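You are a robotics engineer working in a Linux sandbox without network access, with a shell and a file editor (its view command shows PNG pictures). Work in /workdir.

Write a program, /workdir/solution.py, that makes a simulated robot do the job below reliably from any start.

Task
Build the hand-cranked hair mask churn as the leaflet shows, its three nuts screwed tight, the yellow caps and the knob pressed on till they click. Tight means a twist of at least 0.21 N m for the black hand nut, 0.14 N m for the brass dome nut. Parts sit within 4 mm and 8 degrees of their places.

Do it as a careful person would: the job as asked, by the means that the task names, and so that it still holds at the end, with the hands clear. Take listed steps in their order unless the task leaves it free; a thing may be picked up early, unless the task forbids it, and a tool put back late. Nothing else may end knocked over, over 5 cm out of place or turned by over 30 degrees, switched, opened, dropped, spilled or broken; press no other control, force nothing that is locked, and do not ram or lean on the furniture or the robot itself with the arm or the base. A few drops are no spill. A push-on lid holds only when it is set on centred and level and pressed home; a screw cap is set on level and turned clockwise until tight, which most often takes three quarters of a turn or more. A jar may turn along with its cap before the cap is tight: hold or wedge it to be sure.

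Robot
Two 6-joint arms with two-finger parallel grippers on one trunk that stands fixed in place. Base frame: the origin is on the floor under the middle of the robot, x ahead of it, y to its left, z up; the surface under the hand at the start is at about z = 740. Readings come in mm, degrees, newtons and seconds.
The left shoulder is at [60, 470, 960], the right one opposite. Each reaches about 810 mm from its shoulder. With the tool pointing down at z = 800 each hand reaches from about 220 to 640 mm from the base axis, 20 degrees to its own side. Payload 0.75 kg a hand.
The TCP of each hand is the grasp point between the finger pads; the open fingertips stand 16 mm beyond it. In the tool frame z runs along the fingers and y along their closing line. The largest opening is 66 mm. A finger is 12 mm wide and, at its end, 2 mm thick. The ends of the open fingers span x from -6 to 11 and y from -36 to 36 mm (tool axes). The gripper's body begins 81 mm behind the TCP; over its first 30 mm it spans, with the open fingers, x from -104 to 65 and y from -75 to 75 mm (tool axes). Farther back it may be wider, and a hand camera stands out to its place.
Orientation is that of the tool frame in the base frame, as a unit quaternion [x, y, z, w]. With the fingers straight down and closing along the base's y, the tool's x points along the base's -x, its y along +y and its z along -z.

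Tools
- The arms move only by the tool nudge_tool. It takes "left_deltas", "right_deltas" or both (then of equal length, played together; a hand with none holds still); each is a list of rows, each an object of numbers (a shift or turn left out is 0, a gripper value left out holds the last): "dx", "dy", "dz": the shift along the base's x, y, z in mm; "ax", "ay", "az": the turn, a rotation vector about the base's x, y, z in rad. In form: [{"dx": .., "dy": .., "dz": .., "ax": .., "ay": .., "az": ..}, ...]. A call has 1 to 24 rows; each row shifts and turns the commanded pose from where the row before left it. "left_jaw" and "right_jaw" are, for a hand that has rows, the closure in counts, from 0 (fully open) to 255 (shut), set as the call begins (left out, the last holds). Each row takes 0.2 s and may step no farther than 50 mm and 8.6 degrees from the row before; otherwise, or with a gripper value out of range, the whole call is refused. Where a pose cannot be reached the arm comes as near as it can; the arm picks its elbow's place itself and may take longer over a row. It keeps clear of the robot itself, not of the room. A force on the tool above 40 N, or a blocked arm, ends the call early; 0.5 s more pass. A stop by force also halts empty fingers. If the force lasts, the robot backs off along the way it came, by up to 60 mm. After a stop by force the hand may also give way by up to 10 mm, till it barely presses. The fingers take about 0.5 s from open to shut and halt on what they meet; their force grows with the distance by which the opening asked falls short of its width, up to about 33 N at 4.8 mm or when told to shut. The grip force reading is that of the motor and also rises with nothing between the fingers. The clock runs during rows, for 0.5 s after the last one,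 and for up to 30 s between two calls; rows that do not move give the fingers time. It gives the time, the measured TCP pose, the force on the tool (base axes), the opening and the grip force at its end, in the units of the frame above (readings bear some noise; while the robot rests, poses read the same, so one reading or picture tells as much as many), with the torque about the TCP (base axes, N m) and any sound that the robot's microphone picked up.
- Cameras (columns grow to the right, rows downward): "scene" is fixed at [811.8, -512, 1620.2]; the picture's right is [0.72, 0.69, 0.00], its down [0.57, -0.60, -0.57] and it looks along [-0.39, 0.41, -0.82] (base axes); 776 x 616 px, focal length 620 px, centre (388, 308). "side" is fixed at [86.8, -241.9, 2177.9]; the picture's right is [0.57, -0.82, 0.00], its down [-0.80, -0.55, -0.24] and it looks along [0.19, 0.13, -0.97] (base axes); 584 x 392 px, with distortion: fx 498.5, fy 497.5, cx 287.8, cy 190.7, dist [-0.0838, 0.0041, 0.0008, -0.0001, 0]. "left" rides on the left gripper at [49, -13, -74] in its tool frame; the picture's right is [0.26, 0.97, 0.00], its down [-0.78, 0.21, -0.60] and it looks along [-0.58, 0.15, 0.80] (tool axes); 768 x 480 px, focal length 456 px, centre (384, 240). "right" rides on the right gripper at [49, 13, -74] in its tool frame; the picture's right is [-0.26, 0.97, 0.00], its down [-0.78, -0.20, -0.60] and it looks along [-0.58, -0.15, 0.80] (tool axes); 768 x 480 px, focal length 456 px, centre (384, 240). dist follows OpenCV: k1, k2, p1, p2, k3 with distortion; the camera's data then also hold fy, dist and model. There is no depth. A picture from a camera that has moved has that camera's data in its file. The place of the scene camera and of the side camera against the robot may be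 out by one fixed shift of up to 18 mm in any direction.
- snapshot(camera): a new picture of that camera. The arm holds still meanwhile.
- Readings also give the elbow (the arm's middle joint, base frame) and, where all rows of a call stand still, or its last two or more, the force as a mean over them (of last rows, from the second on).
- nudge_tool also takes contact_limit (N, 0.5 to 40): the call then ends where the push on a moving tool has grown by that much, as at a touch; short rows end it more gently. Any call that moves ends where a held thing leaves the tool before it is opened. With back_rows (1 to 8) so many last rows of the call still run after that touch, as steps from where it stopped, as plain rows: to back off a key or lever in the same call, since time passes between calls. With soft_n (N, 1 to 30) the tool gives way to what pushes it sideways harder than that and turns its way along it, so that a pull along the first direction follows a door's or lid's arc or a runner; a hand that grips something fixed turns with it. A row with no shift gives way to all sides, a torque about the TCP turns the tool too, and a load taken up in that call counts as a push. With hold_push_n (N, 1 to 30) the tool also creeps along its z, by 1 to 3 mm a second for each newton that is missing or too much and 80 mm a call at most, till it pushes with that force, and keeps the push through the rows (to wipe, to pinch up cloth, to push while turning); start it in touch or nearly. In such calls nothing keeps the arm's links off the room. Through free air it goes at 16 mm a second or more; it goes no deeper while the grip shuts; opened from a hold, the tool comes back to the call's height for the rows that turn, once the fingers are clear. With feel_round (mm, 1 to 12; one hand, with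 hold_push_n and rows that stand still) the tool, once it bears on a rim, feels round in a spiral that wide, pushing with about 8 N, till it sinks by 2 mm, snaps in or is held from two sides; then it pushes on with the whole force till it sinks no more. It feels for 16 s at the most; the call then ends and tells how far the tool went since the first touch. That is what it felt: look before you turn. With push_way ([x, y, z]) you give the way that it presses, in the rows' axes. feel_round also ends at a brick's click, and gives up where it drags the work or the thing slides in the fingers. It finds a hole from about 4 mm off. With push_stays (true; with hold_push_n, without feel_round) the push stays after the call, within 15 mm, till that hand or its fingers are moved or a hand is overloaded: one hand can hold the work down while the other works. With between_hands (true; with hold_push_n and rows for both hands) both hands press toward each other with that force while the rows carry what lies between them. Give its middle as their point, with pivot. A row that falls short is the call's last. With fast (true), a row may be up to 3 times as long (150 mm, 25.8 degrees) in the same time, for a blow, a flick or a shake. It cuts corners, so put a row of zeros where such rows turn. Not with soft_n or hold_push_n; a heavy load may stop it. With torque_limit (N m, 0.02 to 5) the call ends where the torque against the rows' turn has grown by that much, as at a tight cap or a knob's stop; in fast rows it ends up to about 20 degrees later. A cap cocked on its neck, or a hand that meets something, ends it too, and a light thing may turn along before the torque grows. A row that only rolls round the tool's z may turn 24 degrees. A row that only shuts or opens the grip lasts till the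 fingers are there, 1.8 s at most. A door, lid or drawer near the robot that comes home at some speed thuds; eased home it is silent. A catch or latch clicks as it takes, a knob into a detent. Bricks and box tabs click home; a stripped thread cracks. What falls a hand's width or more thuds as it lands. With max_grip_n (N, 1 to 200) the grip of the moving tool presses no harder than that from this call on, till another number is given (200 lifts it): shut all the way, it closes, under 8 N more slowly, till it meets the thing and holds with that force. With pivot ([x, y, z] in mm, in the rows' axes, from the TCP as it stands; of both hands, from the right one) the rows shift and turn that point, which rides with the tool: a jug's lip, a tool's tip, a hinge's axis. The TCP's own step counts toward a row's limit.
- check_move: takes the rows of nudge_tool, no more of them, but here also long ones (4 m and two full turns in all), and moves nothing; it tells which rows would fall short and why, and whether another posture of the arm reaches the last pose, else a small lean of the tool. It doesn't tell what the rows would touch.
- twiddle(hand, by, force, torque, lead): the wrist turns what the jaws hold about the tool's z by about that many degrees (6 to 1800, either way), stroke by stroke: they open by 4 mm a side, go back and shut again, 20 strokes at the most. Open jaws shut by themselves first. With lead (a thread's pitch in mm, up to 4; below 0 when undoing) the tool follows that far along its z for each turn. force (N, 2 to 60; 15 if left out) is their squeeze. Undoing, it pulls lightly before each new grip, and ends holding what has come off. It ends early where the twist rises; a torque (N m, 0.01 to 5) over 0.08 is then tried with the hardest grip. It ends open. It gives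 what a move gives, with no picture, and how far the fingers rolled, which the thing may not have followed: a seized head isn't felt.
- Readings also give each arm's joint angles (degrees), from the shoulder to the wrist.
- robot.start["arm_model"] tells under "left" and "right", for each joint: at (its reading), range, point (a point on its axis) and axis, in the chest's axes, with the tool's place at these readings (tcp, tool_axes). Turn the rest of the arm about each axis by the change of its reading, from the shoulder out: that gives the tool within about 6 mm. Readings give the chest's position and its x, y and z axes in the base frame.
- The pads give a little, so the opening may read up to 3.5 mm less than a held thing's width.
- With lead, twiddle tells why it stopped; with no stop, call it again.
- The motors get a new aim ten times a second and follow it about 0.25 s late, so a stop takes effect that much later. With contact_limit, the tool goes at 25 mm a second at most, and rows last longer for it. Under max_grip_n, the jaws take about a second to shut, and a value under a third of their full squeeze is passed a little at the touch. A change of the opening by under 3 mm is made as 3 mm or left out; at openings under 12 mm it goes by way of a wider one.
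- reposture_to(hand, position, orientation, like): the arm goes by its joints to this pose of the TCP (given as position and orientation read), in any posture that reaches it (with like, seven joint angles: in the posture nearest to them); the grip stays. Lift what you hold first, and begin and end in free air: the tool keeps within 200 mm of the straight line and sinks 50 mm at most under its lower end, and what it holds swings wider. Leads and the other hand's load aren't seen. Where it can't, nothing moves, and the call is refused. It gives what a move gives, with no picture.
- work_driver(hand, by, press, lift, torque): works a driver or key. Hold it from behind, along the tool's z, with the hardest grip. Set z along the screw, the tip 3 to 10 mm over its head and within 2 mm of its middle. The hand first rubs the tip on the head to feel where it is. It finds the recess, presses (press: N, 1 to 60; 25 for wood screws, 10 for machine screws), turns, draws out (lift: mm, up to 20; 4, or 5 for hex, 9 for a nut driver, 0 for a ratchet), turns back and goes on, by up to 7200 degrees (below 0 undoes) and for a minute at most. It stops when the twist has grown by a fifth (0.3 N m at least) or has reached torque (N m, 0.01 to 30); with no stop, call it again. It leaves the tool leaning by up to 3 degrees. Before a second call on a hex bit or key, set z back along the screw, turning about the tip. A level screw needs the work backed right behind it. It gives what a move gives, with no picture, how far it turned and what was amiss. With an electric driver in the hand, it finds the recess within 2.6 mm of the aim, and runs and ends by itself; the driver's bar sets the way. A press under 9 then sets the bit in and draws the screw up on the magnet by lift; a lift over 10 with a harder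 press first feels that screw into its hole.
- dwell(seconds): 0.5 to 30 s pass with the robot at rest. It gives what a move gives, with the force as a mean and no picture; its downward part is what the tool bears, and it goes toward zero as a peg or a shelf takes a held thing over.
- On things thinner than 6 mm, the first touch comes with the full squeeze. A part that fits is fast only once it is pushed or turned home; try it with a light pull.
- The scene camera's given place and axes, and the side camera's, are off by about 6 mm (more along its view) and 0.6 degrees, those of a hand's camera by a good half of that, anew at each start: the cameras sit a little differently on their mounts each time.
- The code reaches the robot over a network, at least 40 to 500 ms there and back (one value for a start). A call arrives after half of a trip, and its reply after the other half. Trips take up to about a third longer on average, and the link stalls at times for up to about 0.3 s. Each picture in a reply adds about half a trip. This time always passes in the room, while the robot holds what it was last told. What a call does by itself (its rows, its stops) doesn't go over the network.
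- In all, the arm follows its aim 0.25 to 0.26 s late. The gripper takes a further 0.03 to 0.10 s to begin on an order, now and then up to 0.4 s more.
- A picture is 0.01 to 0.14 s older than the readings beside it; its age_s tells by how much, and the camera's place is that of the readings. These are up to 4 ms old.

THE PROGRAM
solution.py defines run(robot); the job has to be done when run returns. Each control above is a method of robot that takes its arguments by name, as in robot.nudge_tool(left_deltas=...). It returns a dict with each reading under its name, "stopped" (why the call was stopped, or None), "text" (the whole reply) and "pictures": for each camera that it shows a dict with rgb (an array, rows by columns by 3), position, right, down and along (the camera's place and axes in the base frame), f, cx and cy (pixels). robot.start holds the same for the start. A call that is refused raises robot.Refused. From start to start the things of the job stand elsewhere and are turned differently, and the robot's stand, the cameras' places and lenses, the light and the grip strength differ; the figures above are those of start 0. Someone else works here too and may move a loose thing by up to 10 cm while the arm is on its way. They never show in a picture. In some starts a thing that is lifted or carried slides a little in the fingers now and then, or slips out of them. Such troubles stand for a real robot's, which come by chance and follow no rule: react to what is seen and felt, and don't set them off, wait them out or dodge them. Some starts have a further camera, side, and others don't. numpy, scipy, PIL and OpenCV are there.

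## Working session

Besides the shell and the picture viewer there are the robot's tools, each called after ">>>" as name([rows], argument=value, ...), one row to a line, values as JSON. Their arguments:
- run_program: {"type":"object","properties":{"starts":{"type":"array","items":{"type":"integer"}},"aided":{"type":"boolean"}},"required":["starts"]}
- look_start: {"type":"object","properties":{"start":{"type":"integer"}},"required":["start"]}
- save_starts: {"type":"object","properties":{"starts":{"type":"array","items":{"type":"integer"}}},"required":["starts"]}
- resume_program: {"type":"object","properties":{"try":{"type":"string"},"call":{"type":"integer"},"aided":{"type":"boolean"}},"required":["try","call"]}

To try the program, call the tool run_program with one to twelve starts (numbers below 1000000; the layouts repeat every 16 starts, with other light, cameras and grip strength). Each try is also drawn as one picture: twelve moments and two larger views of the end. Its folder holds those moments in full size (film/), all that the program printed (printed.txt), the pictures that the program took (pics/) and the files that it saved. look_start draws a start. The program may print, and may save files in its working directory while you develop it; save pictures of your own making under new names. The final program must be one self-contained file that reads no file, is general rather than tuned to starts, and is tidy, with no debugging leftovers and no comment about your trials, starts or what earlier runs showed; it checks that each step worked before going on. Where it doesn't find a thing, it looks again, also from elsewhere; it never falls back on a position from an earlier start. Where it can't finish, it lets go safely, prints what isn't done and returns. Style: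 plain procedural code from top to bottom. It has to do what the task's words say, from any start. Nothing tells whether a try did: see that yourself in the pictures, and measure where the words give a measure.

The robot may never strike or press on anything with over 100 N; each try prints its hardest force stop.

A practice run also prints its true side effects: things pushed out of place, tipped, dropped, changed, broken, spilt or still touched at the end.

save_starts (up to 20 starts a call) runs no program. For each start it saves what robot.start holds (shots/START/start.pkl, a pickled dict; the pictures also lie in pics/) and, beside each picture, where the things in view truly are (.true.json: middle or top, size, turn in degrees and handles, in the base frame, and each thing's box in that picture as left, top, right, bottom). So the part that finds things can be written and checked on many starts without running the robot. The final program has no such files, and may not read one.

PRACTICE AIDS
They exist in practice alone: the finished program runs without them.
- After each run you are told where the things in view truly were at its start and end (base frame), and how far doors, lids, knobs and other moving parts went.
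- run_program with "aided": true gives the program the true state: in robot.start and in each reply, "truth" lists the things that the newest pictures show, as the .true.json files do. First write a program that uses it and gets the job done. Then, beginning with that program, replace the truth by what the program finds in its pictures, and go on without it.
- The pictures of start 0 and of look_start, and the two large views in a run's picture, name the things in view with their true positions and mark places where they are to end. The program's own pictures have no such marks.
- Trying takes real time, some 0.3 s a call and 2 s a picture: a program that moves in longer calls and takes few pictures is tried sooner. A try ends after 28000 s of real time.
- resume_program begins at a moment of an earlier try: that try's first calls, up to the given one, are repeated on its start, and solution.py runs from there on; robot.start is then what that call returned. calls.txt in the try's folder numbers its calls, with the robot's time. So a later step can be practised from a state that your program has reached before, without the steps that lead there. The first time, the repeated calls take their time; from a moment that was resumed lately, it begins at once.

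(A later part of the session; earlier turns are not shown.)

```bash
cd /workdir; cat src/s4*.py src/s5*.py
```

```text
# ---------------------------------------------------------------- arms

SIDE = {'left': 1, 'right': -1}
SHOULDER = {hand: np.array([60, 470. * side, 960]) for hand, side in SIDE.items()}
UPPER_ARM, FOREARM, HAND = np.array([59.55, 0, 300]), 300., 199.8
DOWN = np.diag([-1., 1, -1])
RUN_UP = np.array([.3, .9, .5, .4, .4, .3]) * DEG
MOUNT = {hand: pose(rot_z(165.1 * DEG * side) @ rot_y(36.6 * DEG) @ rot_z(-90 * DEG), [48.7, -12.8 * side, -74.4])
         for hand, side in SIDE.items()}
FINGER = np.array([[8.42, 0, 15.37], [8.32, 1.5, 15.77], [-1.33, -.15, 15], [-.79, 1.5, 14],
                   [18.12, 6.5, -38.07], [19.32, 25.3, -38.77], [-19.67, 4.9, -35.83], [-13.19, 19, -40.95]])
KNUCKLE = np.array([[x, y, z] for x, z in ((19, -38), (28.5, -49), (31.5, -60), (-24, -45), (-24, -75), (20, -72)) for y in (5, 34)])
arms = {}


def chain(hand, q):
    """The tool's pose as the robot reckons it from joint angles q, with a point on each joint's axis and the axes."""
    waist = rot_z(q[0])
    upper = waist @ rot_y(q[1])
    fore = upper @ rot_y(q[2])
    rolled = fore @ rot_z(q[3])
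    tool = rolled @ rot_y(q[4]) @ rot_z(q[5])
    elbow = SHOULDER[hand] + upper @ UPPER_ARM
    wrist = elbow + fore[:, 2] * FOREARM
    return (pose(tool, wrist + tool[:, 2] * HAND), np.array([SHOULDER[hand], SHOULDER[hand], elbow, wrist, wrist, wrist]),
            np.array([UP, waist[:, 1], waist[:, 1], fore[:, 2], rolled[:, 1], tool[:, 2]]))


def solve_chain(hand, T):
    """The joint angles for one pose or many, with the arm stretched out towards those that lie too far."""
    w = T[..., :3, 3] - T[..., :3, 2] * HAND - SHOULDER[hand]
    upper, crook = norm(UPPER_ARM), np.arctan2(UPPER_ARM[0], UPPER_ARM[2])
    bend = np.arccos(np.clip((norm(w) ** 2 - upper ** 2 - FOREARM ** 2) / (2 * upper * FOREARM), -1, 1))
    waist = np.arctan2(w[..., 1], w[..., 0])
    lift = np.arctan2(norm(w[..., :2]), w[..., 2]) - np.arctan2(FOREARM * np.sin(bend), upper + FOREARM * np.cos(bend)) - crook
    M = rot_y(-lift - bend - crook) @ rot_z(-waist) @ T[..., :3, :3]
    return np.stack([waist, lift, bend + crook, np.arctan2(M[..., 1, 2], M[..., 0, 2]), lean(M),
                     np.arctan2(M[..., 2, 1], -M[..., 2, 0])], -1)


def set_errors(hand, errors):
    """An arm's error figures are six offsets of its joints' readings and a twist of its shoulder."""
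    arms[hand].update(errors=errors, offsets=errors[:6], stand=twist(errors[6:], SHOULDER[hand]))


def tool_at(hand, q):
    """The tool's true pose at joint readings q."""
    return arms[hand]['stand'] @ chain(hand, q + arms[hand]['offsets'])[0]


def joints_for(hand, T):
    """The joint readings at which the tool truly is at T."""
    return solve_chain(hand, inverse(arms[hand]['stand']) @ T) - arms[hand]['offsets']


def note(reply):
    """Takes the readings of a reply in."""
    for hand, side in SIDE.items():
        read = chain(hand, np.delete(reply[hand + '_joint angles'], 2) * DEG * [-side, 1, 1, -side, 1, -side])[0]
        q = solve_chain(hand, shifted(read, (reply[hand + '_position'] - read[:3, 3]) / 2))
        arms[hand].update(q=q, T=tool_at(hand, q), width=reply[hand + '_width'], force=np.array(reply[hand + '_contact_force']))
    return reply


def row(step):
    return dict(zip(('dx', 'dy', 'dz', 'ax', 'ay', 'az'), map(float, step)))


def send(rows, jaw=None, **options):
    """Plays the rows of one hand or both, up to a stop."""
    if jaw is not None:
        options.update({hand + '_jaw': int(np.clip(round(255 * (1 - jaw / 66)), 0, 255)) for hand in rows})
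    for first in range(0, max(map(len, rows.values())), 24):
        reply = note(robot.nudge_tool(**{hand + '_deltas': rows[hand][first:first + 24] for hand in rows}, **options))
        if reply['stopped']:
            for hand in rows:
                arms[hand]['slack'] = np.zeros(6)
            break
    return reply


def in_place(hand, rows, **options):
    """Plays rows that leave the aims of all joints but the last as they are."""
    arm = arms[hand]
    aim = arm['q'] + arm['slack']
    reply = send({hand: rows}, **options)
    if not reply['stopped']:
        arm['slack'] = np.r_[(aim - arm['q'])[:5], 0]
    return reply


def set_jaw(hand, width, **options):
    return in_place(hand, [row([0])], jaw=width, **options)


def friction(hand, q):
    """How far each joint trails its aim; at the shoulder that grows with the reach."""
    wrist = chain(hand, q)[1][3]
    return np.array([.15, .1 + .0016 * norm((wrist - SHOULDER[hand])[:2]), .42, .18, .25, .1]) * DEG


def aim_for(hand, q):
    """The pose that has to be commanded for the joints to sag to the readings q."""
    T, points, axes = chain(hand, q)
    levers = (np.cross(UP, apply(T, [0, 0, -100]) - points) * axes).sum(1)
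    return chain(hand, q - levers * np.array([0, .65, .52, 2, 1.3, 0]) * DEG / 300)[0]


def rows_along(hand, path, pace):
    """The rows that lead an arm through a list of joint readings, each joint's aim ahead by what its friction takes."""
    q, slack = arms[hand]['q'], arms[hand]['slack']
    aim, lead, rows = aim_for(hand, q + slack), np.clip(slack / friction(hand, q), -1, 1), []
    for goal in path:
        travel = norm(tool_at(hand, goal)[:3, 3] - tool_at(hand, q)[:3, 3])
        count = int(max(travel / pace, np.abs((goal - q) * [1, 1, 1, 1, 1, .7]).sum() / (7.5 * DEG))) + 1
        step = (goal - q) / count
        for _ in range(count):
            q, lead = q + step, np.clip(lead + step / (.08 * DEG), -1, 1)
            T = aim_for(hand, q + friction(hand, q) * lead)
            move = np.r_[T[:3, 3] - aim[:3, 3], turn_vector(T[:3, :3] @ aim[:3, :3].T)]
            pieces = int(max(norm(move[:3]) / 48, norm(move[3:]) / (8.4 * DEG))) + 1
            rows += [row(move / pieces)] * pieces
            aim = T
    return rows, friction(hand, q) * lead


def follow(paths, pace=30., rest=0, touching=False, **options):
    """Leads one arm or both along paths of joint readings, and keeps track of how far their aims lie from where they are."""
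    plans = {hand: rows_along(hand, path, pace) for hand, path in paths.items()}
    length = max(len(rows) for rows, _ in plans.values()) + rest
    for hand, (_, lead) in plans.items():
        arms[hand]['slack'] = lead
    reply = send({hand: rows + [row([0])] * (length - len(rows)) for hand, (rows, _) in plans.items()}, **options)
    if touching and not reply['stopped']:
        for hand, path in paths.items():
            arms[hand]['slack'] = arms[hand]['slack'] + path[-1] - arms[hand]['q']
    return reply


def straight(hand, start, end, step=25.):
    """Joint angles along the straight way between two poses."""
    move = untwist(end @ inverse(start), start[:3, 3])
    count = int(max(norm(move[:3]) / step, norm(move[3:]) / (7 * DEG))) + 1
    return [joints_for(hand, twist(move * k / count, start[:3, 3]) @ start) for k in range(1, count + 1)]


def go(hand, T, **options):
    return follow({hand: straight(hand, arms[hand]['T'], T)}, **options)


def nudge(hand, way, **options):
    return go(hand, shifted(arms[hand]['T'], way), **options)


def roll(hand, to, pace=23, **options):
    """Turns the last joint alone to a reading, by pace degrees a row."""
    arm = arms[hand]
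    angle = to - arm['q'][5]
    count = int(abs(angle) / (pace * DEG)) + 1
    step = aim_for(hand, arm['q'] + arm['slack'])[:3, 2] * angle / count
    return in_place(hand, [row([0, 0, 0, *step])] * count, **options)


def line_up(hand, T, way, point, within, **options):
    """Brings the tool to T, with each joint's friction taken up in the sense in which it turns to go on along a way.

    It comes again while a point of the tool lies farther than within from its line.
    """
    q = joints_for(hand, T)
    start = q - RUN_UP * np.sign(joints_for(hand, shifted(T, 10 * way)) - q)
    for _ in range(4):
        path = straight(hand, arms[hand]['T'], tool_at(hand, start)) + [start, (start + q) / 2, q]
        if follow({hand: path}, pace=16, **options)['stopped']:
            raise Trouble(f'the {hand} hand met something')
        miss = apply(T, point) - apply(arms[hand]['T'], point)
        if norm(np.cross(miss, way)) < within and abs(miss @ way) < 3:
            break


def finger_corners(corners, width):
    return [(corners + [0, width / 2, 0]) * [1, side, 1] for side in (-1, 1)]


def look(hand):
    return make_view(hand, robot.snapshot(camera=hand)['pictures'][hand])


def make_view(hand, picture):
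    arm = arms[hand]
    view = dict(image=cv2.GaussianBlur(np.float32(picture['rgb']), (0, 0), .8), f=picture['f'], hand=hand, q=arm['q'],
                centre=np.array([picture['cx'] - .5, picture['cy'] - .5]), tool=arm['T'], T=arm['T'] @ arm['mount'])
    mask_fingers(view, arm['width'])
    return view


def mask_fingers(view, width):
    """Marks the pixels of a view that the fingers leave free."""
    covered = np.zeros(view['image'].shape[:2], np.uint8)
    for corners in finger_corners(FINGER, width) + finger_corners(KNUCKLE, width):
        cv2.fillConvexPoly(covered, cv2.convexHull(np.int32(project(view, apply(view['tool'], corners)))), 1)
    view['free'] = cv2.dilate(covered, np.ones((9, 9))) == 0


def measure_mount(hand, views):
    """Finds where the camera sits on the hand from the outlines of the open fingers."""
    image = np.max([view['image'] for view in views], 0)
    view = dict(image=image, f=views[0]['f'], centre=views[0]['centre'], T=MOUNT[hand], free=np.ones(image.shape[:2], bool))
    spread, t = np.array([2.5, 2.5, 2.5, .005, .005, .005]), np.linspace(.03, .97, 24)[:, None]
    for reach in (14, 10, 7, 5, 3, 2, 1.5, 1.5):
        parts = []
        for corners in finger_corners(FINGER, 66):
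            uv = project(view, corners)
            hull = cv2.convexHull(np.float32(uv), returnPoints=False)[:, 0]
            for a, b in zip(hull, np.roll(hull, -1)):
                if min(a, b) < 4:
                    points = (corners[a] + t * (corners[b] - corners[a]))[::1 if norm(uv[b] - uv[a]) > 20 else 8]
                    parts.append(np.c_[points, np.tile(unit(uv[b] - uv[a])[::-1] * [1, -1], (len(points), 1))])
        parts = np.vstack(parts)
        parts = parts[in_picture(view, project(view, parts[:, :3])) & (parts[:, 2] > -22)]
        line = dict(points=parts[:, :3], uv=project(view, parts[:, :3]), n=parts[:, 3:])
        span = int(2 * reach) + 2
        grey = profiles(image, line['uv'], line['n'], span).mean(2)
        rise = np.maximum(grey[:, 2:] - grey[:, :-2], 0) ** 3 / (grey[:, :-2] + 8) + 1e-9
        offset = rise @ np.arange(1 - span, span) / rise.sum(1)
        eye = view['T'][:3, 3]
        A, so_far, x = -sensitivity(view, line, eye), untwist(view['T'] @ inverse(MOUNT[hand]), MOUNT[hand][:3, 3]), np.zeros(6)
        for _ in range(5):
            weight = 1 / (1 + ((offset - A @ x) / (.5 * reach)) ** 2)
            x = np.linalg.solve(A.T @ (A * weight[:, None]) + np.diag(spread ** -2), A.T @ (weight * offset) - so_far / spread ** 2)
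        view['T'] = twist(x, eye) @ view['T']
    arms[hand]['mount'] = view['T']
    return np.median(np.abs(offset - A @ x))


def start_arms():
    for hand in SIDE:
        arms[hand] = dict(mount=MOUNT[hand], slack=np.zeros(6), cast=np.zeros(2), held=None)
        set_errors(hand, np.zeros(12))
    note(robot.start)
# ---------------------------------------------------------------- calibrating the arms

TABLE, MAT = 740., 748.
FLAT = np.array([30, 30, .05, .0005, .0005, .1])
ERROR_SPREAD = np.r_[np.array([.7, .5, .5, 2.2, 1.5, 2.5]) * DEG, 4, 2.5, 1.7, .005, .006, .003]
VIEW_SPREAD = np.array([.4, .4, .4, .001, .001, .001])


def aim_view(view, residue=np.zeros(6)):
    """Sets a view's pose from its joint readings and the arm's present error figures."""
    view['tool'] = tool_at(view['hand'], view['q'])
    T = view['tool'] @ arms[view['hand']]['mount']
    view['T'] = twist(residue, T[:3, 3]) @ T


def calibrate(views, parts, reaches):
    """Adjusts the arms' error figures and the places of flat-standing parts till the outlines lie on the edges in all views."""
    first_view = 24 + 6 * len(parts)
    spread = np.concatenate([ERROR_SPREAD] * 2 + [FLAT] * len(parts) + [VIEW_SPREAD] * len(views))
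    x = np.r_[arms['left']['errors'], arms['right']['errors'], np.zeros(len(spread) - 24)]
    for reach in reaches:
        H, g = np.diag(spread ** -2), -x / spread ** 2
        for j, view in enumerate(views):
            hand, eye = view['hand'], view['T'][:3, 3]
            _, points, axes = chain(hand, view['q'] + arms[hand]['offsets'])
            points, axes = np.vstack([points, [SHOULDER[hand]] * 3]), np.vstack([axes, np.eye(3)])
            carry = np.insert(np.c_[np.cross(axes, eye - points), axes], [6] * 3, np.eye(3, 6), 0).T
            for i, part in enumerate(parts):
                line = outline(view, part, parts)
                if len(line['uv']) > 10:
                    offset, strength = seek(view, line, reach)
                    by_camera = -sensitivity(view, line, eye)
                    A = np.c_[by_camera @ carry, sensitivity(view, line, part['T'][:3, 3]), by_camera]
                    weight = strength * (1 + line['contour']) / (1 + (offset / reach) ** 2) ** 2 / (2 * reach ** 2)
                    k = np.r_[np.arange(12) + 12 * (hand == 'right'), np.arange(6) + 24 + 6 * i, np.arange(6) + first_view + 6 * j]
                    H[np.ix_(k, k)] += A.T @ (A * weight[:, None])
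                    g[k] += A.T @ (weight * offset)
        step = np.linalg.solve(H, g)
        x += step
        set_errors('left', x[:12].copy())
        set_errors('right', x[12:24].copy())
        for part, change in zip(parts, step[24:].reshape(-1, 6)):
            part['T'] = twist(change, part['T'][:3, 3]) @ part['T']
        for view, residue in zip(views, x[first_view:].reshape(-1, 6)):
            aim_view(view, residue)
            view['residue'] = residue
```

```bash
cd /workdir; cat src/s6*.py
```

```text
# ---------------------------------------------------------------- finding the parts

# A colour is log(red / green), log(green / blue) and log(brightness / the picture's median), each with its spread.
COLOURS = dict(mat=((0, .23, 0), (.06, .07, .6)), green=((-.29, .33, -.3), (.1, .09, .6)), blue=((-.3, -.27, -.3), (.16, .17, .7)),
               red=((1.15, .26, -.7), (.35, .2, .8)), yellow=((.31, 1.4, -.2), (.1, .3, .6)), brass=((.35, 1.2, -.5), (.12, .35, .7)),
               brown=((.55, .6, -.6), (.13, .17, .6)), black=((.05, .15, -1.1), (.09, .15, .35)),
               white=((.09, .17, .4), (.04, .05, .3)), cream=((.11, .23, 0), (.04, .08, .6)), steel=((.07, .22, 0), (.1, .12, .8)))
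CELL = 4.
GRID = np.stack(np.meshgrid(np.arange(200, 760, CELL), np.arange(-700, 640, CELL), indexing='ij'), -1)
things = {}


def coloured(view, colour):
    """How well each pixel has a colour; steel has to show edges that cross as well."""
    if colour not in view:
        logs = np.log(view['image'] + 6)
        grey = logs.mean(2)
        tint = np.dstack([logs[..., :2] - logs[..., 1:] - arms[view['hand']]['cast'], grey - np.median(grey[view['free']])])
        mean, spread = np.float32(COLOURS[colour])
        likeness = np.exp(-.5 * (((tint - mean) / spread) ** 2).sum(2))
        if colour == 'steel':
            corners = cv2.cornerMinEigenVal(cv2.GaussianBlur(grey, (0, 0), 1), 13)
            likeness = np.minimum(2.5 * cv2.GaussianBlur(likeness, (0, 0), 3), 1) * corners / (corners + 6e-4)
        view[colour] = np.float16(likeness)
    return np.float32(view[colour])


def measure_cast(hand, views):
    """Finds a camera's colour cast from the mat."""
    logs = np.log(np.vstack([view['image'][view['free']][::50] for view in views]) + 6)
    tints, cast = logs[:, :2] - logs[:, 1:] - COLOURS['mat'][0][:2], np.zeros(2)
    for width in (.1, .07, .05, .04):
        cast = np.median(tints[norm(tints - cast) < width], 0)
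    arms[hand]['cast'] = np.float32(cast)


def floor(points):
    """The height of the mat or the table under some points."""
    if 'mat' not in things:
        return np.full(np.shape(points)[:-1], MAT)
    mat = things['mat']
    inside = np.abs((points[..., :2] - mat['T'][:2, 3]) @ mat['T'][:2, :2]) < mat['skin'][:, :2].max(0) - .7
    return np.where(inside.all(-1), MAT, TABLE)


def on_table(points):
    """Which points lie on the part of the table that is round the mat and in front of the leaflet."""
    x, y = np.moveaxis(points[..., :2] - things['mat']['T'][:2, 3], -1, 0)
    return (x > -210) & (x < np.where(np.abs(y) < 290, 180, 230)) & (y > -600) & (y < 520)


def settled(part, R, xy):
    """A part with its middle over xy, turned by R and lowered onto what lies beneath."""
    T = pose(R, np.r_[xy[:2], 0] - R @ part['middle'])
    skin = apply(T, part['skin'])
    lift = (floor(skin) - skin[:, 2]).max() + {'bridge': 8, 'mat': -8}.get(part['name'], 0)
    return dict(part, T=shifted(T, UP * lift))


def attitudes(part):
    """The ways in which a part can rest on level ground."""
    found = []
    for tilt in part['rests']:
        period = 360 / part['teeth'] if 'teeth' in part else part['period'] if tilt in (0, 180) else 360
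        count = int(period * DEG * min(part['size'], 150) / 5) + 1
        found += [rot_z(k * period * DEG / count) @ rot_y(tilt * DEG) @ rot_z(45 * DEG * (tilt == 90)) for k in range(count)]
    return found


def slopes(part, xy):
    """The tilts that the mat's edge may give a part near xy."""
    found = [np.eye(3)]
    if 'mat' in things and part['size'] < 60:
        mat = things['mat']
        local = (xy - mat['T'][:2, 3]) @ mat['T'][:2, :2]
        beyond = np.abs(local) - mat['skin'][:, :2].max(0)
        axis = np.argmax(beyond)
        if abs(beyond[axis]) < part['size']:
            along = np.cross(UP, mat['T'][:3, axis] * np.sign(local[axis]))
            found += [turn(along * share * min(8 / part['size'], .6)) for share in (.6, 1.1)]
    return found


def uncovered(view, parts):
    """The pixels of a view that neither the fingers nor some parts cover."""
    free = np.uint8(view['free'])
    for part in parts:
        for s in part['solids']:
            if 'outline' in s and part['name'] != 'mat':
                rim = s['outline'].get('corners', s['outline']['p'][::3])
                points = apply(part['T'], np.vstack([np.c_[rim, np.full(len(rim), z)] for z in (s['z0'], s['z1'])]))
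                if ((points - view['T'][:3, 3]) @ view['T'][:3, 2]).min() > 10:
                    hull = cv2.convexHull(np.int32(project(view, points)))
                    cv2.polylines(cv2.fillConvexPoly(free, hull, 0), [hull], True, 0, 11)
    return free


def top_view(views, colour, height, others):
    """How well the views agree on a colour at each cell of the grid, at a height above the floor."""
    points = np.dstack([GRID, floor(GRID) + height])
    total, weights = 0, .05
    for view in views:
        uv = np.float32(project(view, points))
        weight = (300 / norm(points - view['T'][:3, 3])) ** 4 * cv2.remap(uncovered(view, others), uv, None, cv2.INTER_NEAREST)
        total = total + weight * cv2.remap(cv2.blur(coloured(view, colour), (5, 5)), uv, None, cv2.INTER_LINEAR)
        weights = weights + weight
    return np.float32(total / weights)


def stencil(part, R):
    """A filter that answers where a part's footprint stands out from its surroundings."""
    corners = (part['skin'] - part['middle']) @ R.T
    half = int(norm(corners[:, :2]).max() / CELL) + 4
    inside = np.zeros((2 * half + 1,) * 2, np.float32)
    cv2.fillConvexPoly(inside, cv2.convexHull(np.int32(np.round(corners[:, 1::-1] / CELL + half))), 1)
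    around = cv2.dilate(inside, np.ones((7, 7))) - inside
    return inside / inside.sum() - .7 * around / around.sum()


def candidates(views, part, others, count, allowed):
    """The likeliest places of a kind of part, each with the attitudes that suit it."""
    height = {'mat': 0, 'base': 16, 'bridge': 16, 'big gear': 12, 'bar': 11, 'paddle': 20, 'crank': 8, 'pot': 10}.get(part['name'], part['height'] * .6)
    evidence = top_view(views, part['colour'], height, others)
    ways = attitudes(part)
    scores = np.array([cv2.filter2D(evidence, -1, stencil(part, R), borderType=cv2.BORDER_CONSTANT) for R in ways])
    best = scores.max(0) * allowed
    found = []
    while len(found) < count and best.max() > max(.02, .2 * scores.max()):
        i, j = np.unravel_index(best.argmax(), best.shape)
        near = scores[:, max(i - 2, 0):i + 3, max(j - 2, 0):j + 3].max((1, 2))
        margin = .97 if part['size'] > 100 else .6
        found.append((GRID[i, j], [R for R, score in zip(ways, near) if score >= margin * best[i, j]]))
        best[norm(GRID - GRID[i, j]) < max(20, .7 * part['size'])] = 0
    return found


def glide(views, part, others, reach):
    """Shifts a part over the table, by up to reach, to where its outline lies best on edges; gives it with that score."""
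    steps = np.arange(-reach, reach + .1, 1.5)
    shifts = np.stack(np.meshgrid(steps, steps, [0.]), -1).reshape(-1, 3)
    total, count = 0, 20
    for view in views:
        line = outline(view, part, others)
        pick = slice(None, None, len(line['uv']) // 120 + 1)
        k = np.round(np.arctan2(line['n'][pick, 1], line['n'][pick, 0]) * 8 / np.pi).astype(int) % 8
        uv = line['uv'][pick, None] + project(view, middle(part) + shifts) - project(view, middle(part))
        uv = np.clip(uv + .5, 0, np.array(view['free'].shape[::-1]) - 1).astype(int)
        total, count = total + edge_maps(view)[k[:, None], uv[..., 1], uv[..., 0]].sum(0, float), count + len(k)
    return total.max() / count, dict(part, T=shifted(part['T'], shifts[total.argmax()]))


def best_views(views, point, count):
    def rank(view):
        return norm(point - view['T'][:3, 3]) / (.01 + in_picture(view, project(view, point + 15 * np.r_[np.eye(3), -np.eye(3)])).mean() ** 3)
    return [view for view in sorted(views, key=rank)[:count] if in_picture(view, project(view, point[None]))[0]]


def colour_share(views, part, others):
    """How much of a part's outline has the part's colour on its inside."""
    values = [0.]
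    for view in views:
        line = outline(view, part, others)
        pick = line['contour'] & ~np.array([s['steel'] for s in part['solids']])[line['solid']]
        uv = (line['uv'] - 2.5 * line['n'] + .5)[pick].astype(int)
        values += list(coloured(view, part['colour'])[uv[:, 1], uv[:, 0]])
    return np.mean(values)


def refined(views, part, others, spread, reaches=(4, 3, 2, 1.5, 1.2)):
    motion, share, _, _ = fit(views, [part], middle(part), spread, others, reaches=reaches)
    return dict(moved(part, motion), share=share)


def best_tooth(views, part, others):
    """A gear turned by whole teeth so that its square fits the views best."""
    turns = np.arange(0, part['period'], 360 / part['teeth']) * DEG
    fits = [refined(views, dict(part, T=part['T'] @ at(0, 0, 0, a)), others, [1, 1, .3, .01, .01, .03], (1.2,)) for a in turns]
    return max(fits, key=lambda guess: guess['share'])


def identify(views, part, xy, ways, others):
    """The pose near xy in which a kind of part fits the views best."""
    large = part['size'] > 100
    views = best_views(views, np.r_[xy, MAT + 10], 6 if large else 4)
    if not views:
        return dict(part, score=0)
    tilts = slopes(part, xy)
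    guesses = sorted((glide(views[:3], settled(part, tilt @ R, xy), others, {'pot': 36, 'base': 15, 'bridge': 15, 'paddle': 15}.get(part['name'], 9)) for R in ways for tilt in tilts),
                     key=lambda guess: -guess[0])
    give = .12 if len(tilts) > 1 else .01
    spread = [4, 4, .3 + 10 * give, give, give, .1]
    fits = [refined(views, settled(guess, guess['T'][:3, :3], middle(guess)), others, spread) for _, guess in guesses[:4]]
    best = max(fits, key=lambda guess: guess['share'])
    if 'teeth' in part:
        best = best_tooth(views, best, others)
    return dict(best, score=best['share'] * min(1, colour_share(views, best, others) / .3))


def find(views, part, others, count=1, within=True):
    """Up to count parts of a kind that the views show apart from the others, the best first."""
    allowed = within & on_table(GRID)
    for other in others:
        if other['name'] != 'mat':
            corners = cv2.convexHull(np.int32((apply(other['T'], other['skin'])[:, 1::-1] - GRID[0, 0, ::-1]) / CELL + .5))
            allowed = allowed & (cv2.fillConvexPoly(np.zeros(allowed.shape, np.uint8), corners, 1) == 0)
    tries = count + (4 if part['colour'] == 'steel' else 2 if part['size'] < 100 else 1)
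    fits = [identify(views, part, xy, ways, others) for xy, ways in candidates(views, part, others, tries, allowed)]
    found = []
    for guess in sorted(fits, key=lambda guess: -guess['score']):
        if guess['score'] > .1 and all(norm(middle(guess) - middle(other)) > 18 for other in found):
            found.append(guess)
    return found


def find_mat(views):
    """Finds the mat, and with it a first calibration of both arms."""
    xy, ways = candidates(views, KINDS['mat'], [], 1, True)[0]
    mat = settled(KINDS['mat'], ways[len(ways) // 2], xy)
    masks = [cv2.morphologyEx(cv2.blur(coloured(view, 'mat'), (3, 3)), cv2.MORPH_CLOSE, np.ones((41, 41))) for view in views]
    calibrate([dict(view, image=cv2.merge([100 + 100 * mask] * 3)) for view, mask in zip(views, masks)], [mat],
              (50, 40, 30, 25, 20, 16, 12, 9, 7, 5))
    for view in views:
        aim_view(view)
    calibrate(views, [mat], (5, 4, 3))
    return mat


def find_all(views, names):
    """Enters the parts of some kinds in things, the clearest first."""
    for least in (.55, .4):
        wanted = [KINDS[name] for name in names if len(of_kind(name)) < KINDS[name]['count']]
        fits = [guess for part in wanted for guess in find(views, part, list(things.values()), part['count'] - len(of_kind(part['name'])))]
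        for guess in sorted(fits, key=lambda guess: -guess['score']):
            count = len(of_kind(guess['name']))
            if guess['score'] > least and count < guess['count'] and all(norm(middle(guess) - middle(p)) > 18 or p['size'] > 100 for p in things.values()):
                things[guess['name'] + ' 2' * count] = guess


def of_kind(name):
    return [part for part in things.values() if part['name'] == name]
```

```bash
cd /workdir; cat src/s7*.py
```

```text
# ---------------------------------------------------------------- planning

def block(low, high, step=11.):
    axes = [np.linspace(a, b, int((b - a) / step) + 2) for a, b in zip(low, high)]
    points = np.stack(np.meshgrid(*axes), -1).reshape(-1, 3)
    return points[((points == low) | (points == high)).any(1)]


def wireframe(corners, step):
    return np.vstack([np.linspace(a, b, int(norm(b - a) / step) + 2) for i, a in enumerate(corners) for b in corners[:i]])


def thinned(points, cell):
    return points[np.unique(np.round(points / cell), axis=0, return_index=True)[1]]


BODY = thinned(np.vstack([block([-24, -75, -115], [24, 75, -81]), block([-35, -35, -240], [35, 35, -81]),
                          block([-104, -28, -135], [-30, 28, -84]), block([24, -25, -98], [66, 25, -70])]), 8)
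CLAW = np.vstack([FINGER, thinned(wireframe(FINGER, 2), 4), thinned(wireframe(KNUCKLE, 4), 8)])
MAP_CORNER, MAP_CELL = np.array([0., -800.]), 2.
MAP = np.stack(np.meshgrid(np.arange(450), np.arange(800), indexing='ij'), -1) * MAP_CELL + MAP_CORNER
# The ribs and pegs of the mat, on which parts are laid out.
HOLDERS = kind('holders', 'mat', [solid(box(8, 58, u, 103), 0, 8) for u in (-90, 90)] +
               [solid(circle(4, u, v), 0, 30) for u, v in ((200, 28), (275, 28), (350, 48), (350, 113))])
REACH = 588.
TILTS = np.arange(-50, 101, 5)
PARK = {hand: pose(DOWN, [290, 400 * side, 1040]) for hand, side in SIDE.items()}
# Where a kind is gripped: x, y, height of the fingertips, how far they reach past its axis, width, step of the closing direction.
HOLDS = {'base': [(x, 0, z, 6, 8, 15) for x in (105, -105) for z in (40, 70, 95, 110.5)],
         'pot': [(0, y, 42, 10, 3, 15) for y in (52.5, -52.5)],
         'bar': [(x, 0, 22, 9, 6, 15) for x in (20, -20)],
         'paddle': [(0, 0, 62, 8, 12, 15)],
         'sleeve': [(0, 0, 58, 10, 20, 15)],
         'bridge': [(x, 0, -2, 6, 50, 180) for x in (-5, -15, 5, 15)],
         'nut': [(0, 0, z, 5, 28, 15) for z in (3, 6)],
         'collar': [(0, 0, z, 3, 24, 15) for z in (1, 3)],
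         'bush': [(0, 0, z, 3, 28, 15) for z in (7, 9)],
         'gear': [(0, 0, z, 4, 47, 36) for z in (2, 4)],
         'cap': [(0, 0, z, 5, 18, 15) for z in (2, 4)],
         'big gear': [(0, 0, 16, 8, 24, 15)],
         'crank': [(0, 0, z, 4, 32, 15) for z in (1, 3)],
         'knob': [(0, 0, 12, 6, 22, 15)],
         'dome nut': [(0, 0, z, 6, 24, 15) for z in (3, 6)]}


def grasps(name, tilts):
    """The tool's poses in a part's frame at which it can be gripped, and a cost for each. A tilt above 0 lowers the camera."""
    found, costs = [], []
    for x, y, low, past, _, step in HOLDS[name]:
        yaws = np.arange(0, 360, step) + 90 * (name == 'gear')
        tilt, yaw = (a.ravel() * DEG for a in np.meshgrid(tilts, yaws))
        R = rot_y(-tilt) @ DOWN
        centre = np.outer(low + past * np.cos(tilt) + 5 * np.abs(np.sin(tilt)), UP) + [0, y, 0]
        found.append(pose(rot_z(yaw), [x, 0, 0]) @ pose(R, centre - R @ [3 * ('nut' not in name), 0, 15.5 - past]))
        costs.append(np.abs(tilt / DEG - 12) / 30 + .5 * (low > HOLDS[name][0][2]) + np.abs(x - HOLDS[name][0][0]) / 30 * (name == 'bridge'))
    return np.vstack(found), np.concatenate(costs)


def opening(name):
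    return min(max(HOLDS[name][0][4] + 12, 18), 59)


def cells(points):
    index = np.round((points[..., :2] - MAP_CORNER) / MAP_CELL).astype(int)
    return np.clip(index[..., 0], 0, MAP.shape[0] - 1), np.clip(index[..., 1], 0, MAP.shape[1] - 1)


def heights(parts):
    """A map of the heights of the table, the leaflet, the wall and some parts."""
    if 'mat' not in things:
        return np.full(MAP.shape[:2], MAT + 122, np.float32)
    x, y = np.moveaxis(MAP - things['mat']['T'][:2, 3], -1, 0)
    H = np.where((x > 260) | (x < -230), TABLE + 50, floor(MAP))
    H = np.where((x > 195) & (np.abs(y) < 270), TABLE + 30 + 1.3 * (x - 195), H)
    H = np.float32(np.where(y < -622, 2000, H))
    shapes = []
    for part in (*parts, dict(HOLDERS, T=things['mat']['T'])):
        for s in part['solids'] * (part['name'] != 'mat'):
            rim = s['rod'] if 'rod' in s else [np.r_[p, z] for p in s['outline']['p'][::2] for z in (s['z0'], s['z1'])]
            points = apply(part['T'], np.array(rim))
            shapes.append((points[:, 2].max(), points, 'rod' in s or any(hole.get('r', 0) > 30 for hole in s['holes'])))
    drawn = np.zeros_like(H)
    for top, points, hollow in sorted(shapes, key=lambda shape: shape[0]):
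        hull = cv2.convexHull(np.int32((points[:, 1::-1] - MAP_CORNER[::-1]) / MAP_CELL * 16))
        if hollow:
            cv2.polylines(drawn, [hull], True, top, 1, shift=4)
        else:
            cv2.fillConvexPoly(drawn, hull, top, shift=4)
    return np.maximum(H, drawn)


def grown(H, margin):
    size = 2 * round(margin / MAP_CELL) + 1
    return cv2.dilate(H, cv2.getStructuringElement(cv2.MORPH_ELLIPSE, (size, size)))


def headroom(H, T, points):
    """For each pose, how far the lowest of some points that ride with it lies above a map of heights."""
    W = apply(T, points)
    return (W[..., 2] - H[cells(W)]).min(-1)


def strain(hand, T):
    """How awkward tool poses are for an arm; infinite where it cannot take them."""
    q = joints_for(hand, T) / DEG
    wrist = norm(apply(inverse(arms[hand]['stand']) @ T, [0, 0, -HAND]) - SHOULDER[hand])
    able = ((wrist < REACH) & (wrist > 230) & (q[..., 1] < 67) & (q[..., 2] < 160) & (np.abs(q[..., 3]) < 115) & (q[..., 4] > 18) &
            (q[..., 4] < 118) & (np.abs(q[..., 5]) < 160))
    cost = ((np.maximum(wrist - 535, 0) / 35) ** 2 + (q[..., 3] / 70) ** 2 + (q[..., 5] / 110) ** 2 +
            (np.maximum(45 - q[..., 4], 0) / 20) ** 2)
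    return np.where(able, cost, np.inf)


def grip_costs(hand, T, part, others, rise):
    """What it costs to grip a part among others with the tool at each of the poses T, and to go up from there by rise."""
    cost = np.maximum(strain(hand, T), strain(hand, shifted(T, UP * rise)) - 1.5)
    able = np.flatnonzero(np.isfinite(cost))
    fingers = np.vstack(finger_corners(CLAW, opening(part['name'])))
    around, every = heights(others), heights([*others, part])
    for H, points, least, penalty in ((grown(every, 2), fingers, 0, np.inf), (grown(every, 8), BODY, 5, np.inf),
                                      (grown(around, 5), fingers, -.1, 1.), (grown(around, 16), BODY, 14, .7)):
        for batch in np.array_split(able, len(able) // 400 + 1):
            cost[batch] += np.where(headroom(H, T[batch], points) < least, penalty, 0)
        able = able[np.isfinite(cost[able])]
    return cost


def apart(key):
    return [part for name, part in things.items() if name != key]


def turned(T, period):
    """The poses that look like T for a part with this period."""
    return T @ pose(rot_z(np.arange(0, 360, period or 15) * DEG), np.zeros(3))


def plan_grip(key, start, goals, rise, tilts=TILTS):
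    """The cost, hand and grasp that best take a part from its pose start to one of some goals, and that goal."""
    part, best = things[key], (np.inf,)
    G, own = grasps(part['name'], tilts)
    for hand in SIDE:
        cost = own + grip_costs(hand, start @ G, dict(part, T=start), apart(key), 50)
        able = np.flatnonzero(np.isfinite(cost))
        if len(able):
            T = (goals[:, None] @ G[able]).reshape(-1, 4, 4)
            total = cost[able] + 1.5 * grip_costs(hand, T, dict(part, T=goals[0]), apart(key), rise).reshape(len(goals), -1)
            i, j = np.unravel_index(total.argmin(), total.shape)
            best = min(best, (total[i, j], hand, G[able[j]], goals[i]), key=lambda plan: plan[0])
    return best


def outer_points(hand, width=0):
    """Points on the outside of a hand, opened at least to a width, and of what it holds, in the tool's frame."""
    arm = arms[hand]
    points = [BODY, *finger_corners(CLAW[::3], max(arm['width'], width))]
    return np.vstack(points + ([apply(arm['grip'], things[arm['held']]['skin'])] if arm['held'] else []))


def travel(hand, T, jaw=None):
    """Takes a hand, with what it holds, to a pose: straight up, across where that clears everything, and straight down."""
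    arm = arms[hand]
    points = outer_points(hand, jaw or 0)
    H = grown(heights(apart(arm['held'])), 14)
    ways = []
    for up, down, via in np.ndindex(7, 7, 2):
        ends = shifted(arm['T'], UP * up * 25), shifted(T, UP * down * 25)
        detour = [shifted(PARK[hand], [70, -200 * SIDE[hand], 0])] * via
        q = joints_for(hand, np.array([ends[0], *detour, ends[1]]))
        if (up == 0 or np.isfinite(strain(hand, ends[0]))) and (down == 0 or np.isfinite(strain(hand, ends[1]))):
            ways.append((up + down + 5 * via, up, down, ends, q))
    best = (-np.inf,)
    for _, up, down, ends, q in sorted(ways, key=lambda way: way[0]):
        samples = np.vstack([np.linspace(a, b, int(np.abs(b - a).max() / (2.5 * DEG)) + 2) for a, b in zip(q, q[1:])])
        room = headroom(H, np.array([tool_at(hand, sample) for sample in samples]), points).min()
        best = max(best, (room, up, down, ends, q), key=lambda way: way[0])
        if room > 16:
            break
    room, up, down, ends, q = best
    if room < 0:
        raise Trouble(f'the {hand} hand has no clear way')
    if up:
        go(hand, ends[0], pace=20)
    path = list(q[1:]) + straight(hand, ends[1], T) * (down > 0)
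    if follow({hand: path}, pace=24 if arm['held'] else 36, rest=1, jaw=jaw)['stopped']:
        raise Trouble(f'the {hand} hand was stopped on its way')


def park(hand):
    if norm(arms[hand]['T'][:3, 3] - PARK[hand][:3, 3]) > 15:
        travel(hand, PARK[hand])


def other(hand):
    return 'left' if hand == 'right' else 'right'


def sighting(hand, point, yaw, distance):
    """The pose, as upright as the arm's reach allows, from which a hand's camera sees a point."""
    outwards = unit(np.r_[point[:2] - SHOULDER[hand][:2], 0])
    R = np.array([turn(np.cross(outwards, UP) * tilt * DEG) for tilt in range(0, 60, 5)]) @ rot_z(-SIDE[hand] * yaw * DEG) @ DOWN
    T = pose(R, point - R @ apply(MOUNT[hand], distance * unit(np.array([0, -.2, 1]))))
    able = np.flatnonzero(strain(hand, T) < 4)
    return T[able[0]] if len(able) else None


def vantage(hand, near, point, radius):
    """The pose, close to near and turned like it, from which a hand's camera best sees what lies round a point, past its fingers and load."""
    arm, R = arms[hand], near[:3, :3]
    rays = unit(np.array([(u, v, 1) for u in (0, -.2, .2, -.4, .4) for v in (-.1, -.25)]))
    distances = np.repeat(np.arange(110, 260, 20.) + radius, len(rays))
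    T = pose(R, point - apply(arm['mount'], np.tile(rays, (8, 1)) * distances[:, None]) @ R.T)
    room = headroom(grown(heights(apart(arm['held'])), 14), T, outer_points(hand, 66 * (not arm['held'])))
    able = np.flatnonzero((room > 16) & np.isfinite(strain(hand, T)))
    if not len(able):
        raise Trouble(f'the {hand} hand has no place to look from')
    ring = point + np.c_[circle(radius)['p'][::3], np.ones(len(circle(radius)['p'][::3]))]
    view = dict(T=arm['mount'], tool=np.eye(4), f=456, centre=np.array([384, 240]), image=np.zeros((480, 768)))
    mask_fingers(view, arm['width'] if arm['held'] else 66)
    costs = []
    for i in able:
        shown, eye = in_picture(view, project(view, apply(inverse(T[i]), ring))), apply(T[i], arm['mount'][:3, 3])
        for key, part in things.items():
            back = inverse(T[i] @ arm['grip'] if key == arm['held'] else part['T'])
            if key == arm['held'] or (part.get('seat') is not None and norm(middle(part) - point) < 150):
                shown &= ~hidden(part['solids'], apply(back, ring), apply(back, eye))
        costs.append(distances[i] + 250 * (1 - shown.mean()) + 3 * (i % len(rays)) + .5 * norm(T[i, :3, 3] - near[:3, 3]))
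    return T[able[np.argmin(costs)]]
```

```bash
cd /workdir; cat src/s8*.py src/s9*.py
```

```text
# ---------------------------------------------------------------- looking round

# Points to look at, for the left hand and mirrored for the right, each with the tool's yaw in degrees.
SURVEY = ((330, 430, 15), (330, 270, 15), (330, 100, 15), (450, 20, -20), (500, 0, 100), (560, 120, 50), (570, 280, 15),
          (570, 440, 15), (440, 360, -50), (430, 230, 110))


def views_of(hand, sights, distance):
    views = []
    for point, yaw in sights:
        T = sighting(hand, point, yaw, distance)
        if T is not None:
            travel(hand, T, jaw=66)
            views.append(look(hand))
    return views


def survey():
    """Looks the table over with both hands, calibrates them and finds the parts."""
    views = []
    for hand in SIDE:
        park(hand)
    for hand, side in SIDE.items():
        own = views_of(hand, [(np.array([x, y * side, MAT]), yaw) for x, y, yaw in SURVEY], 320)
        park(hand)
        measure_mount(hand, own)
        for view in own:
            aim_view(view)
            mask_fingers(view, 66)
        measure_cast(hand, own)
        views += own
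    things['mat'] = find_mat(views)
    for names in (('base', 'bridge'), ('pot', 'bar', 'big gear', 'sleeve'), ('knob', 'bush', 'cap', 'dome nut', 'nut', 'gear')):
        find_all(views, names)
        calibrate(views, [part for part in things.values() if lean(part['T']) < DEG], (6, 5, 4, 3, 2, 2, 1.5))
    find_all(views, ('crank', 'paddle', 'collar'))
    for hand, arm in arms.items():
        arm['T'] = tool_at(hand, arm['q'])


# ---------------------------------------------------------------- handling

CLOSE = (9, 7, 5, 3, 2, 1.5)


def built():
    return [key for key, part in things.items() if part.get('seat') is not None]


def move_churn(motion):
    for key in built():
        things[key] = moved(things[key], motion)


def check_churn(view, again=False):
    """Fits the parts that are in place, as one, to a view; again means that a view from close by was fitted just before."""
    T = things['base']['T']
    if not again:
        move_churn(at(*T[:2, 3], MAT, heading(T)) @ inverse(T))
    spread = [.5, .5, .5, .001, .001, .002] if again else [1.5, 1.5, 1.2, .003, .003, .007]
    motion, share, count, _ = fit([view], [things[key] for key in built()], apply(view['tool'], np.zeros(3)), spread,
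                                  [part for key, part in things.items() if key not in built()], reaches=CLOSE[2 * again:])
    if count > 50 and share > .45:
        move_churn(motion)
    return share


def check_part(views, key, spread, lifts=(0,)):
    """Fits one part to close views, also trying it higher up by lifts; tells whether it still is about where it was."""
    part, others = things[key], apart(key)
    guesses = [part] + [glide(views, moved(part, at(0, 0, lift)), others, 2 * spread[0])[1] for lift in lifts]
    fits = [refined(views, guess, others, spread, CLOSE) for guess in guesses]
    best = max(fits, key=lambda guess: guess['share'] + .03 * (guess is fits[0]))
    if best['share'] > .35:
        things[key] = best
    return best['share'] > .35


def check_grip(view):
    """Fits the held part to a view of its hand; it may have slid down between the pads, or swung."""
    arm = arms[view['hand']]
    own, pads = [dict(view, T=arm['mount'])], np.array([3., 0, 10])
    down = -view['tool'][2, :3] * [1, 0, 1]
    best = (-1,)
    for slides, swings in (([0], [0]), (np.arange(1.5, min(25, things[arm['held']]['height']), 1.5), [0]), (np.arange(-6, 10, 3), (-.3, -.2, -.1, .1, .2, .3))):
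        for slide, swing in [(slide, swing) for slide in slides for swing in swings]:
            part = dict(things[arm['held']], T=twist(np.r_[slide * down, 0, swing, 0], pads) @ arm['grip'])
            motion, share, _, _ = fit(own, [part], pads, [1.5, .5, 1.2, .01, .02 + .03 * (swing != 0), .03], reaches=CLOSE[1:])
            best = max(best, (share - .08 * (slide != 0) - .12 * (swing != 0), motion @ part['T']), key=lambda guess: guess[0])
        if best[0] > (.8 if len(slides) == 1 else .42):
            break
    arm['grip'] = best[1]
    things[arm['held']]['T'] = view['tool'] @ arm['grip']
    return best[0]


def close_in(hand, T, width):
    """Brings the fingers, opened to a width, down round what is to be gripped with the tool at T."""
    travel(hand, shifted(T, UP * 22), jaw=width)
    line_up(hand, shifted(T, UP * 9), -UP, np.zeros(3), 1.8)
    nudge(hand, UP * (T[2, 3] - arms[hand]['T'][2, 3]), pace=5)


def pick(key, hand, grasp):
    arm, part = arms[hand], things[key]
    park(other(hand))
    travel(hand, vantage(hand, part['T'] @ grasp, middle(part), part['size']), jaw=66)
    give = .01 + .04 * (lean(part['T']) > DEG)
    view = look(hand)
    if not check_part([view], key, [3, 3, .7, give, give, .05]):
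        raise Trouble(f'the {key} is not where it was')
    close_in(hand, things[key]['T'] @ grasp, opening(part['name']))
    set_jaw(hand, 0)
    if abs(arm['width'] + 1.5 - HOLDS[part['name']][0][4]) > 3.5:
        raise Trouble(f'the {key} is not between the fingers')
    grip = inverse(arm['T']) @ things[key]['T']
    arm.update(held=key, grip=shifted(grip, [0, -apply(grip, grasp[:3, 3])[1], 0]))
    nudge(hand, UP * 40, pace=8)


def held_pose(hand):
    return arms[hand]['T'] @ arms[hand]['grip']


def height(hand, goal):
    """How far the held part is above a goal."""
    return (inverse(goal) @ held_pose(hand))[2, 3]


def aside(hand, goal):
    return norm((inverse(goal) @ held_pose(hand))[:2, 3])


def lower(hand, goal, level):
    """Lowers the held part towards a level above its goal, as far as it goes freely; tells whether it got there."""
    nudge(hand, goal[:3, 2] * (level - height(hand, goal)), pace=5, touching=True, contact_limit=12)
    return height(hand, goal) < max(level, 0) + 2.5


def hover(hand, goal, level):
    """Lines the held part up at a level above its goal."""
    grip = arms[hand]['grip']
    line_up(hand, goal @ at(0, 0, level) @ inverse(grip), -goal[:3, 2], grip[:3, 3], .7)


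def push(hand, force, rows=2, **options):
    reply = send({hand: [row([0])] * rows}, hold_push_n=force, push_way=[0, 0, -1], **options)
    arms[hand]['slack'] = np.zeros(6)
    return reply


def let_go(hand):
    """Eases the push off and opens the fingers a little."""
    arm = arms[hand]
    nudge(hand, np.zeros(3))
    for _ in range(5):
        if arm['force'][2] > 6:
            send({hand: [row([0, 0, (arm['force'][2] - 3) / 1.8])]})
    things[arm['held']]['T'] = held_pose(hand)
    set_jaw(hand, opening(things[arm['held']]['name']))
    arm['held'] = None


def free_spot(part, near):
    """The place close to a point where a part can be set down on level ground with most room round it."""
    H = heights([other for other in things.values() if other is not part])
    level = (H == floor(MAP)) & on_table(MAP)
    room = np.maximum(*(cv2.distanceTransform(np.uint8(level & (H == z)), cv2.DIST_L2, 3) for z in (MAT, TABLE))) * MAP_CELL
    around = cv2.distanceTransform(np.uint8(H <= MAT + 1), cv2.DIST_L2, 3) * MAP_CELL
    cost = norm(MAP - near[:2]) - 3 * np.minimum(around, 55) + 1e4 * (room < norm(part['skin'][:, :2]).max() + 5)
    return MAP.reshape(-1, 2)[cost.argmin()]


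def set_down(hand, goal):
    """Stands the held part on the table."""
    travel(hand, goal @ at(0, 0, 25) @ inverse(arms[hand]['grip']))
    check_grip(look(hand))
    hover(hand, goal, 9)
    lower(hand, goal, -3)
    key = arms[hand]['held']
    let_go(hand)
    things[key] = settled(things[key], goal[:3, :3], middle(things[key]))


def plan_fetch(key, goals, rise, tilts):
    """The cheapest way to take a part to one of some goals: its cost and its legs, one, or two with a halt on the table."""
    part = things[key]
    direct = plan_grip(key, part['T'], goals, rise, tilts)
    best = direct[0], [direct]
    if direct[0] > 6:
        for near in (np.array([330, 0]), middle(part)):
            xy = free_spot(part, near)
            for yaw in range(0, part['period'] or 90, 90):
                halt = settled(part, rot_z(yaw * DEG), xy)['T']
                first = plan_grip(key, part['T'], turned(halt, 360 if part['period'] > 45 else part['period']), 30)
                if first[0] + 3 < best[0]:
                    second = plan_grip(key, first[3], goals, rise, tilts)
                    best = min(best, (first[0] + second[0] + 3, [first, second]), key=lambda plan: plan[0])
    return best
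# ---------------------------------------------------------------- moving the churn within reach

STUD_TOPS, AXLE_TOP = [(-105, 0, 120), (105, 0, 120)], (-45, 0, 171)


def stretch(T, points):
    """For poses of the base, the longest way from the nearer shoulder to the wrist of an upright hand over one of some points."""
    wrists = apply(T, np.array(points) + [0, 0, HAND + 20])
    return np.minimum(*(norm(wrists - shoulder) for shoulder in SHOULDER.values())).max(-1)


def between(A, B, share):
    return twist(share * untwist(B @ inverse(A), A[:3, 3]), A[:3, 3]) @ A


def base_site(points):
    """The pose to which the base can be slid, clear of the loose parts, that brings some of its points best within reach."""
    T = things['base']['T']
    H = grown(heights([part for key, part in things.items() if key not in built()]), 6)
    if 'bridge' not in built():
        H = np.maximum(H, heights([dict(things['bridge'], solids=[solid(box(130, 82), 0, 8)])]))
    rim = np.insert(things['base']['solids'][0]['outline']['p'], 2, 0, 1)
    askew = wrap(heading(T) - heading(things['mat']['T']), np.pi)
    x, y, share = (a.ravel() for a in np.meshgrid(np.arange(-120, 30, 3.), np.arange(-135, 136, 3.), [0, .5, 1]))
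    moves = np.c_[x, y, -share * askew]

    def along(moves, t):
        return pose(rot_z(heading(T) + t * moves[:, 2]), T[:3, 3] + t * moves * [1, 1, 0])

    cost = np.maximum(stretch(along(moves, 1), points), 565) + .03 * norm(moves[:, :2]) + 20 * np.abs(askew) * (1 - share)
    moves = moves[np.argsort(cost)]
    at_start = (H[cells(apply(T, rim))] > MAT + 1).sum()
    for batch in np.array_split(moves, len(moves) // 500):
        for t in (1, .8, .6, .4, .2):
            batch = batch[(H[cells(apply(along(batch, t), rim))] > MAT + 1).sum(1) <= at_start * (1.2 - t) * 1.25]
        if len(batch):
            return along(batch, 1)[0]
    return T


def slide_base(goal):
    """Slides the base with both hands, which grip the studs or the nuts on them."""
    start, grips = things['base']['T'], {}
    for hand, side in SIDE.items():
        stud = max(apply(start, STUD_TOPS), key=lambda point: side * point[1])
        key = next((key for key in ('nut', 'nut 2') if key in built() and norm(middle(things[key]) - stud) < 20), 'base')
        G, own = grasps(things[key]['name'], np.arange(-10, 46, 5))
        T = things[key]['T'] @ G
        cost = own + np.where(norm(T[:, :2, 3] - stud[:2]) < 30, 0, np.inf) + grip_costs(hand, T, things[key], apart(key), 40)
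        move_churn(goal @ inverse(start))
        cost += grip_costs(hand, things[key]['T'] @ G, things[key], apart(key), 40)
        move_churn(start @ inverse(goal))
        if not np.isfinite(cost.min()):
            raise Trouble('the base cannot be gripped')
        grips[hand] = key, G[cost.argmin()]
    for hand, (key, grasp) in grips.items():
        T = things[key]['T'] @ grasp
        travel(hand, vantage(hand, T, T[:3, 3], 20), jaw=66)
        check_churn(look(hand))
        close_in(hand, things[key]['T'] @ grasp, opening(things[key]['name']))
    send({hand: [row([0])] for hand in SIDE}, jaw=0)
    start, tools = things['base']['T'], {hand: arms[hand]['T'] for hand in SIDE}
    count = int(norm(apply(goal, STUD_TOPS) - apply(start, STUD_TOPS)).max() / 4) + 2
    aims, lag = [between(start, goal, k / count) for k in range(count + 1)], dict(left=0, right=0)
    for _ in range(3):
        follow({hand: [joints_for(hand, shifted(T @ inverse(start) @ tools[hand], 6 * UP + lag[hand])) for T in aims] for hand in SIDE},
               touching=True, rest=2)
        miss = {hand: ((goal @ inverse(start) @ tools[hand])[:3, 3] - arms[hand]['T'][:3, 3]) * [1, 1, 0] for hand in SIDE}
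        if max(map(norm, miss.values())) < 2.5:
            break
        aims, lag = [goal], {hand: lag[hand] + .8 * miss[hand] for hand in SIDE}
    follow({hand: [joints_for(hand, pose(arms[hand]['T'][:3, :3], [*arms[hand]['T'][:2, 3], tools[hand][2, 3]]))] for hand in SIDE}, rest=1)
    was, now = (np.array([T[:3, 3] * [1, 1, 0] for T in poses]) for poses in (tools.values(), [arms[hand]['T'] for hand in SIDE]))
    angle = np.arctan2(*(now[0] - now[1])[1::-1]) - np.arctan2(*(was[0] - was[1])[1::-1])
    move_churn(twist(np.r_[(now - was).mean(0), UP * angle], was.mean(0)))
    for hand, (key, _) in grips.items():
        set_jaw(hand, opening(things[key]['name']) + 6)
    for hand in SIDE:
        T = arms[hand]['T']
        travel(hand, vantage(hand, T, T[:3, 3], 20), jaw=66)
        check_churn(look(hand))
```

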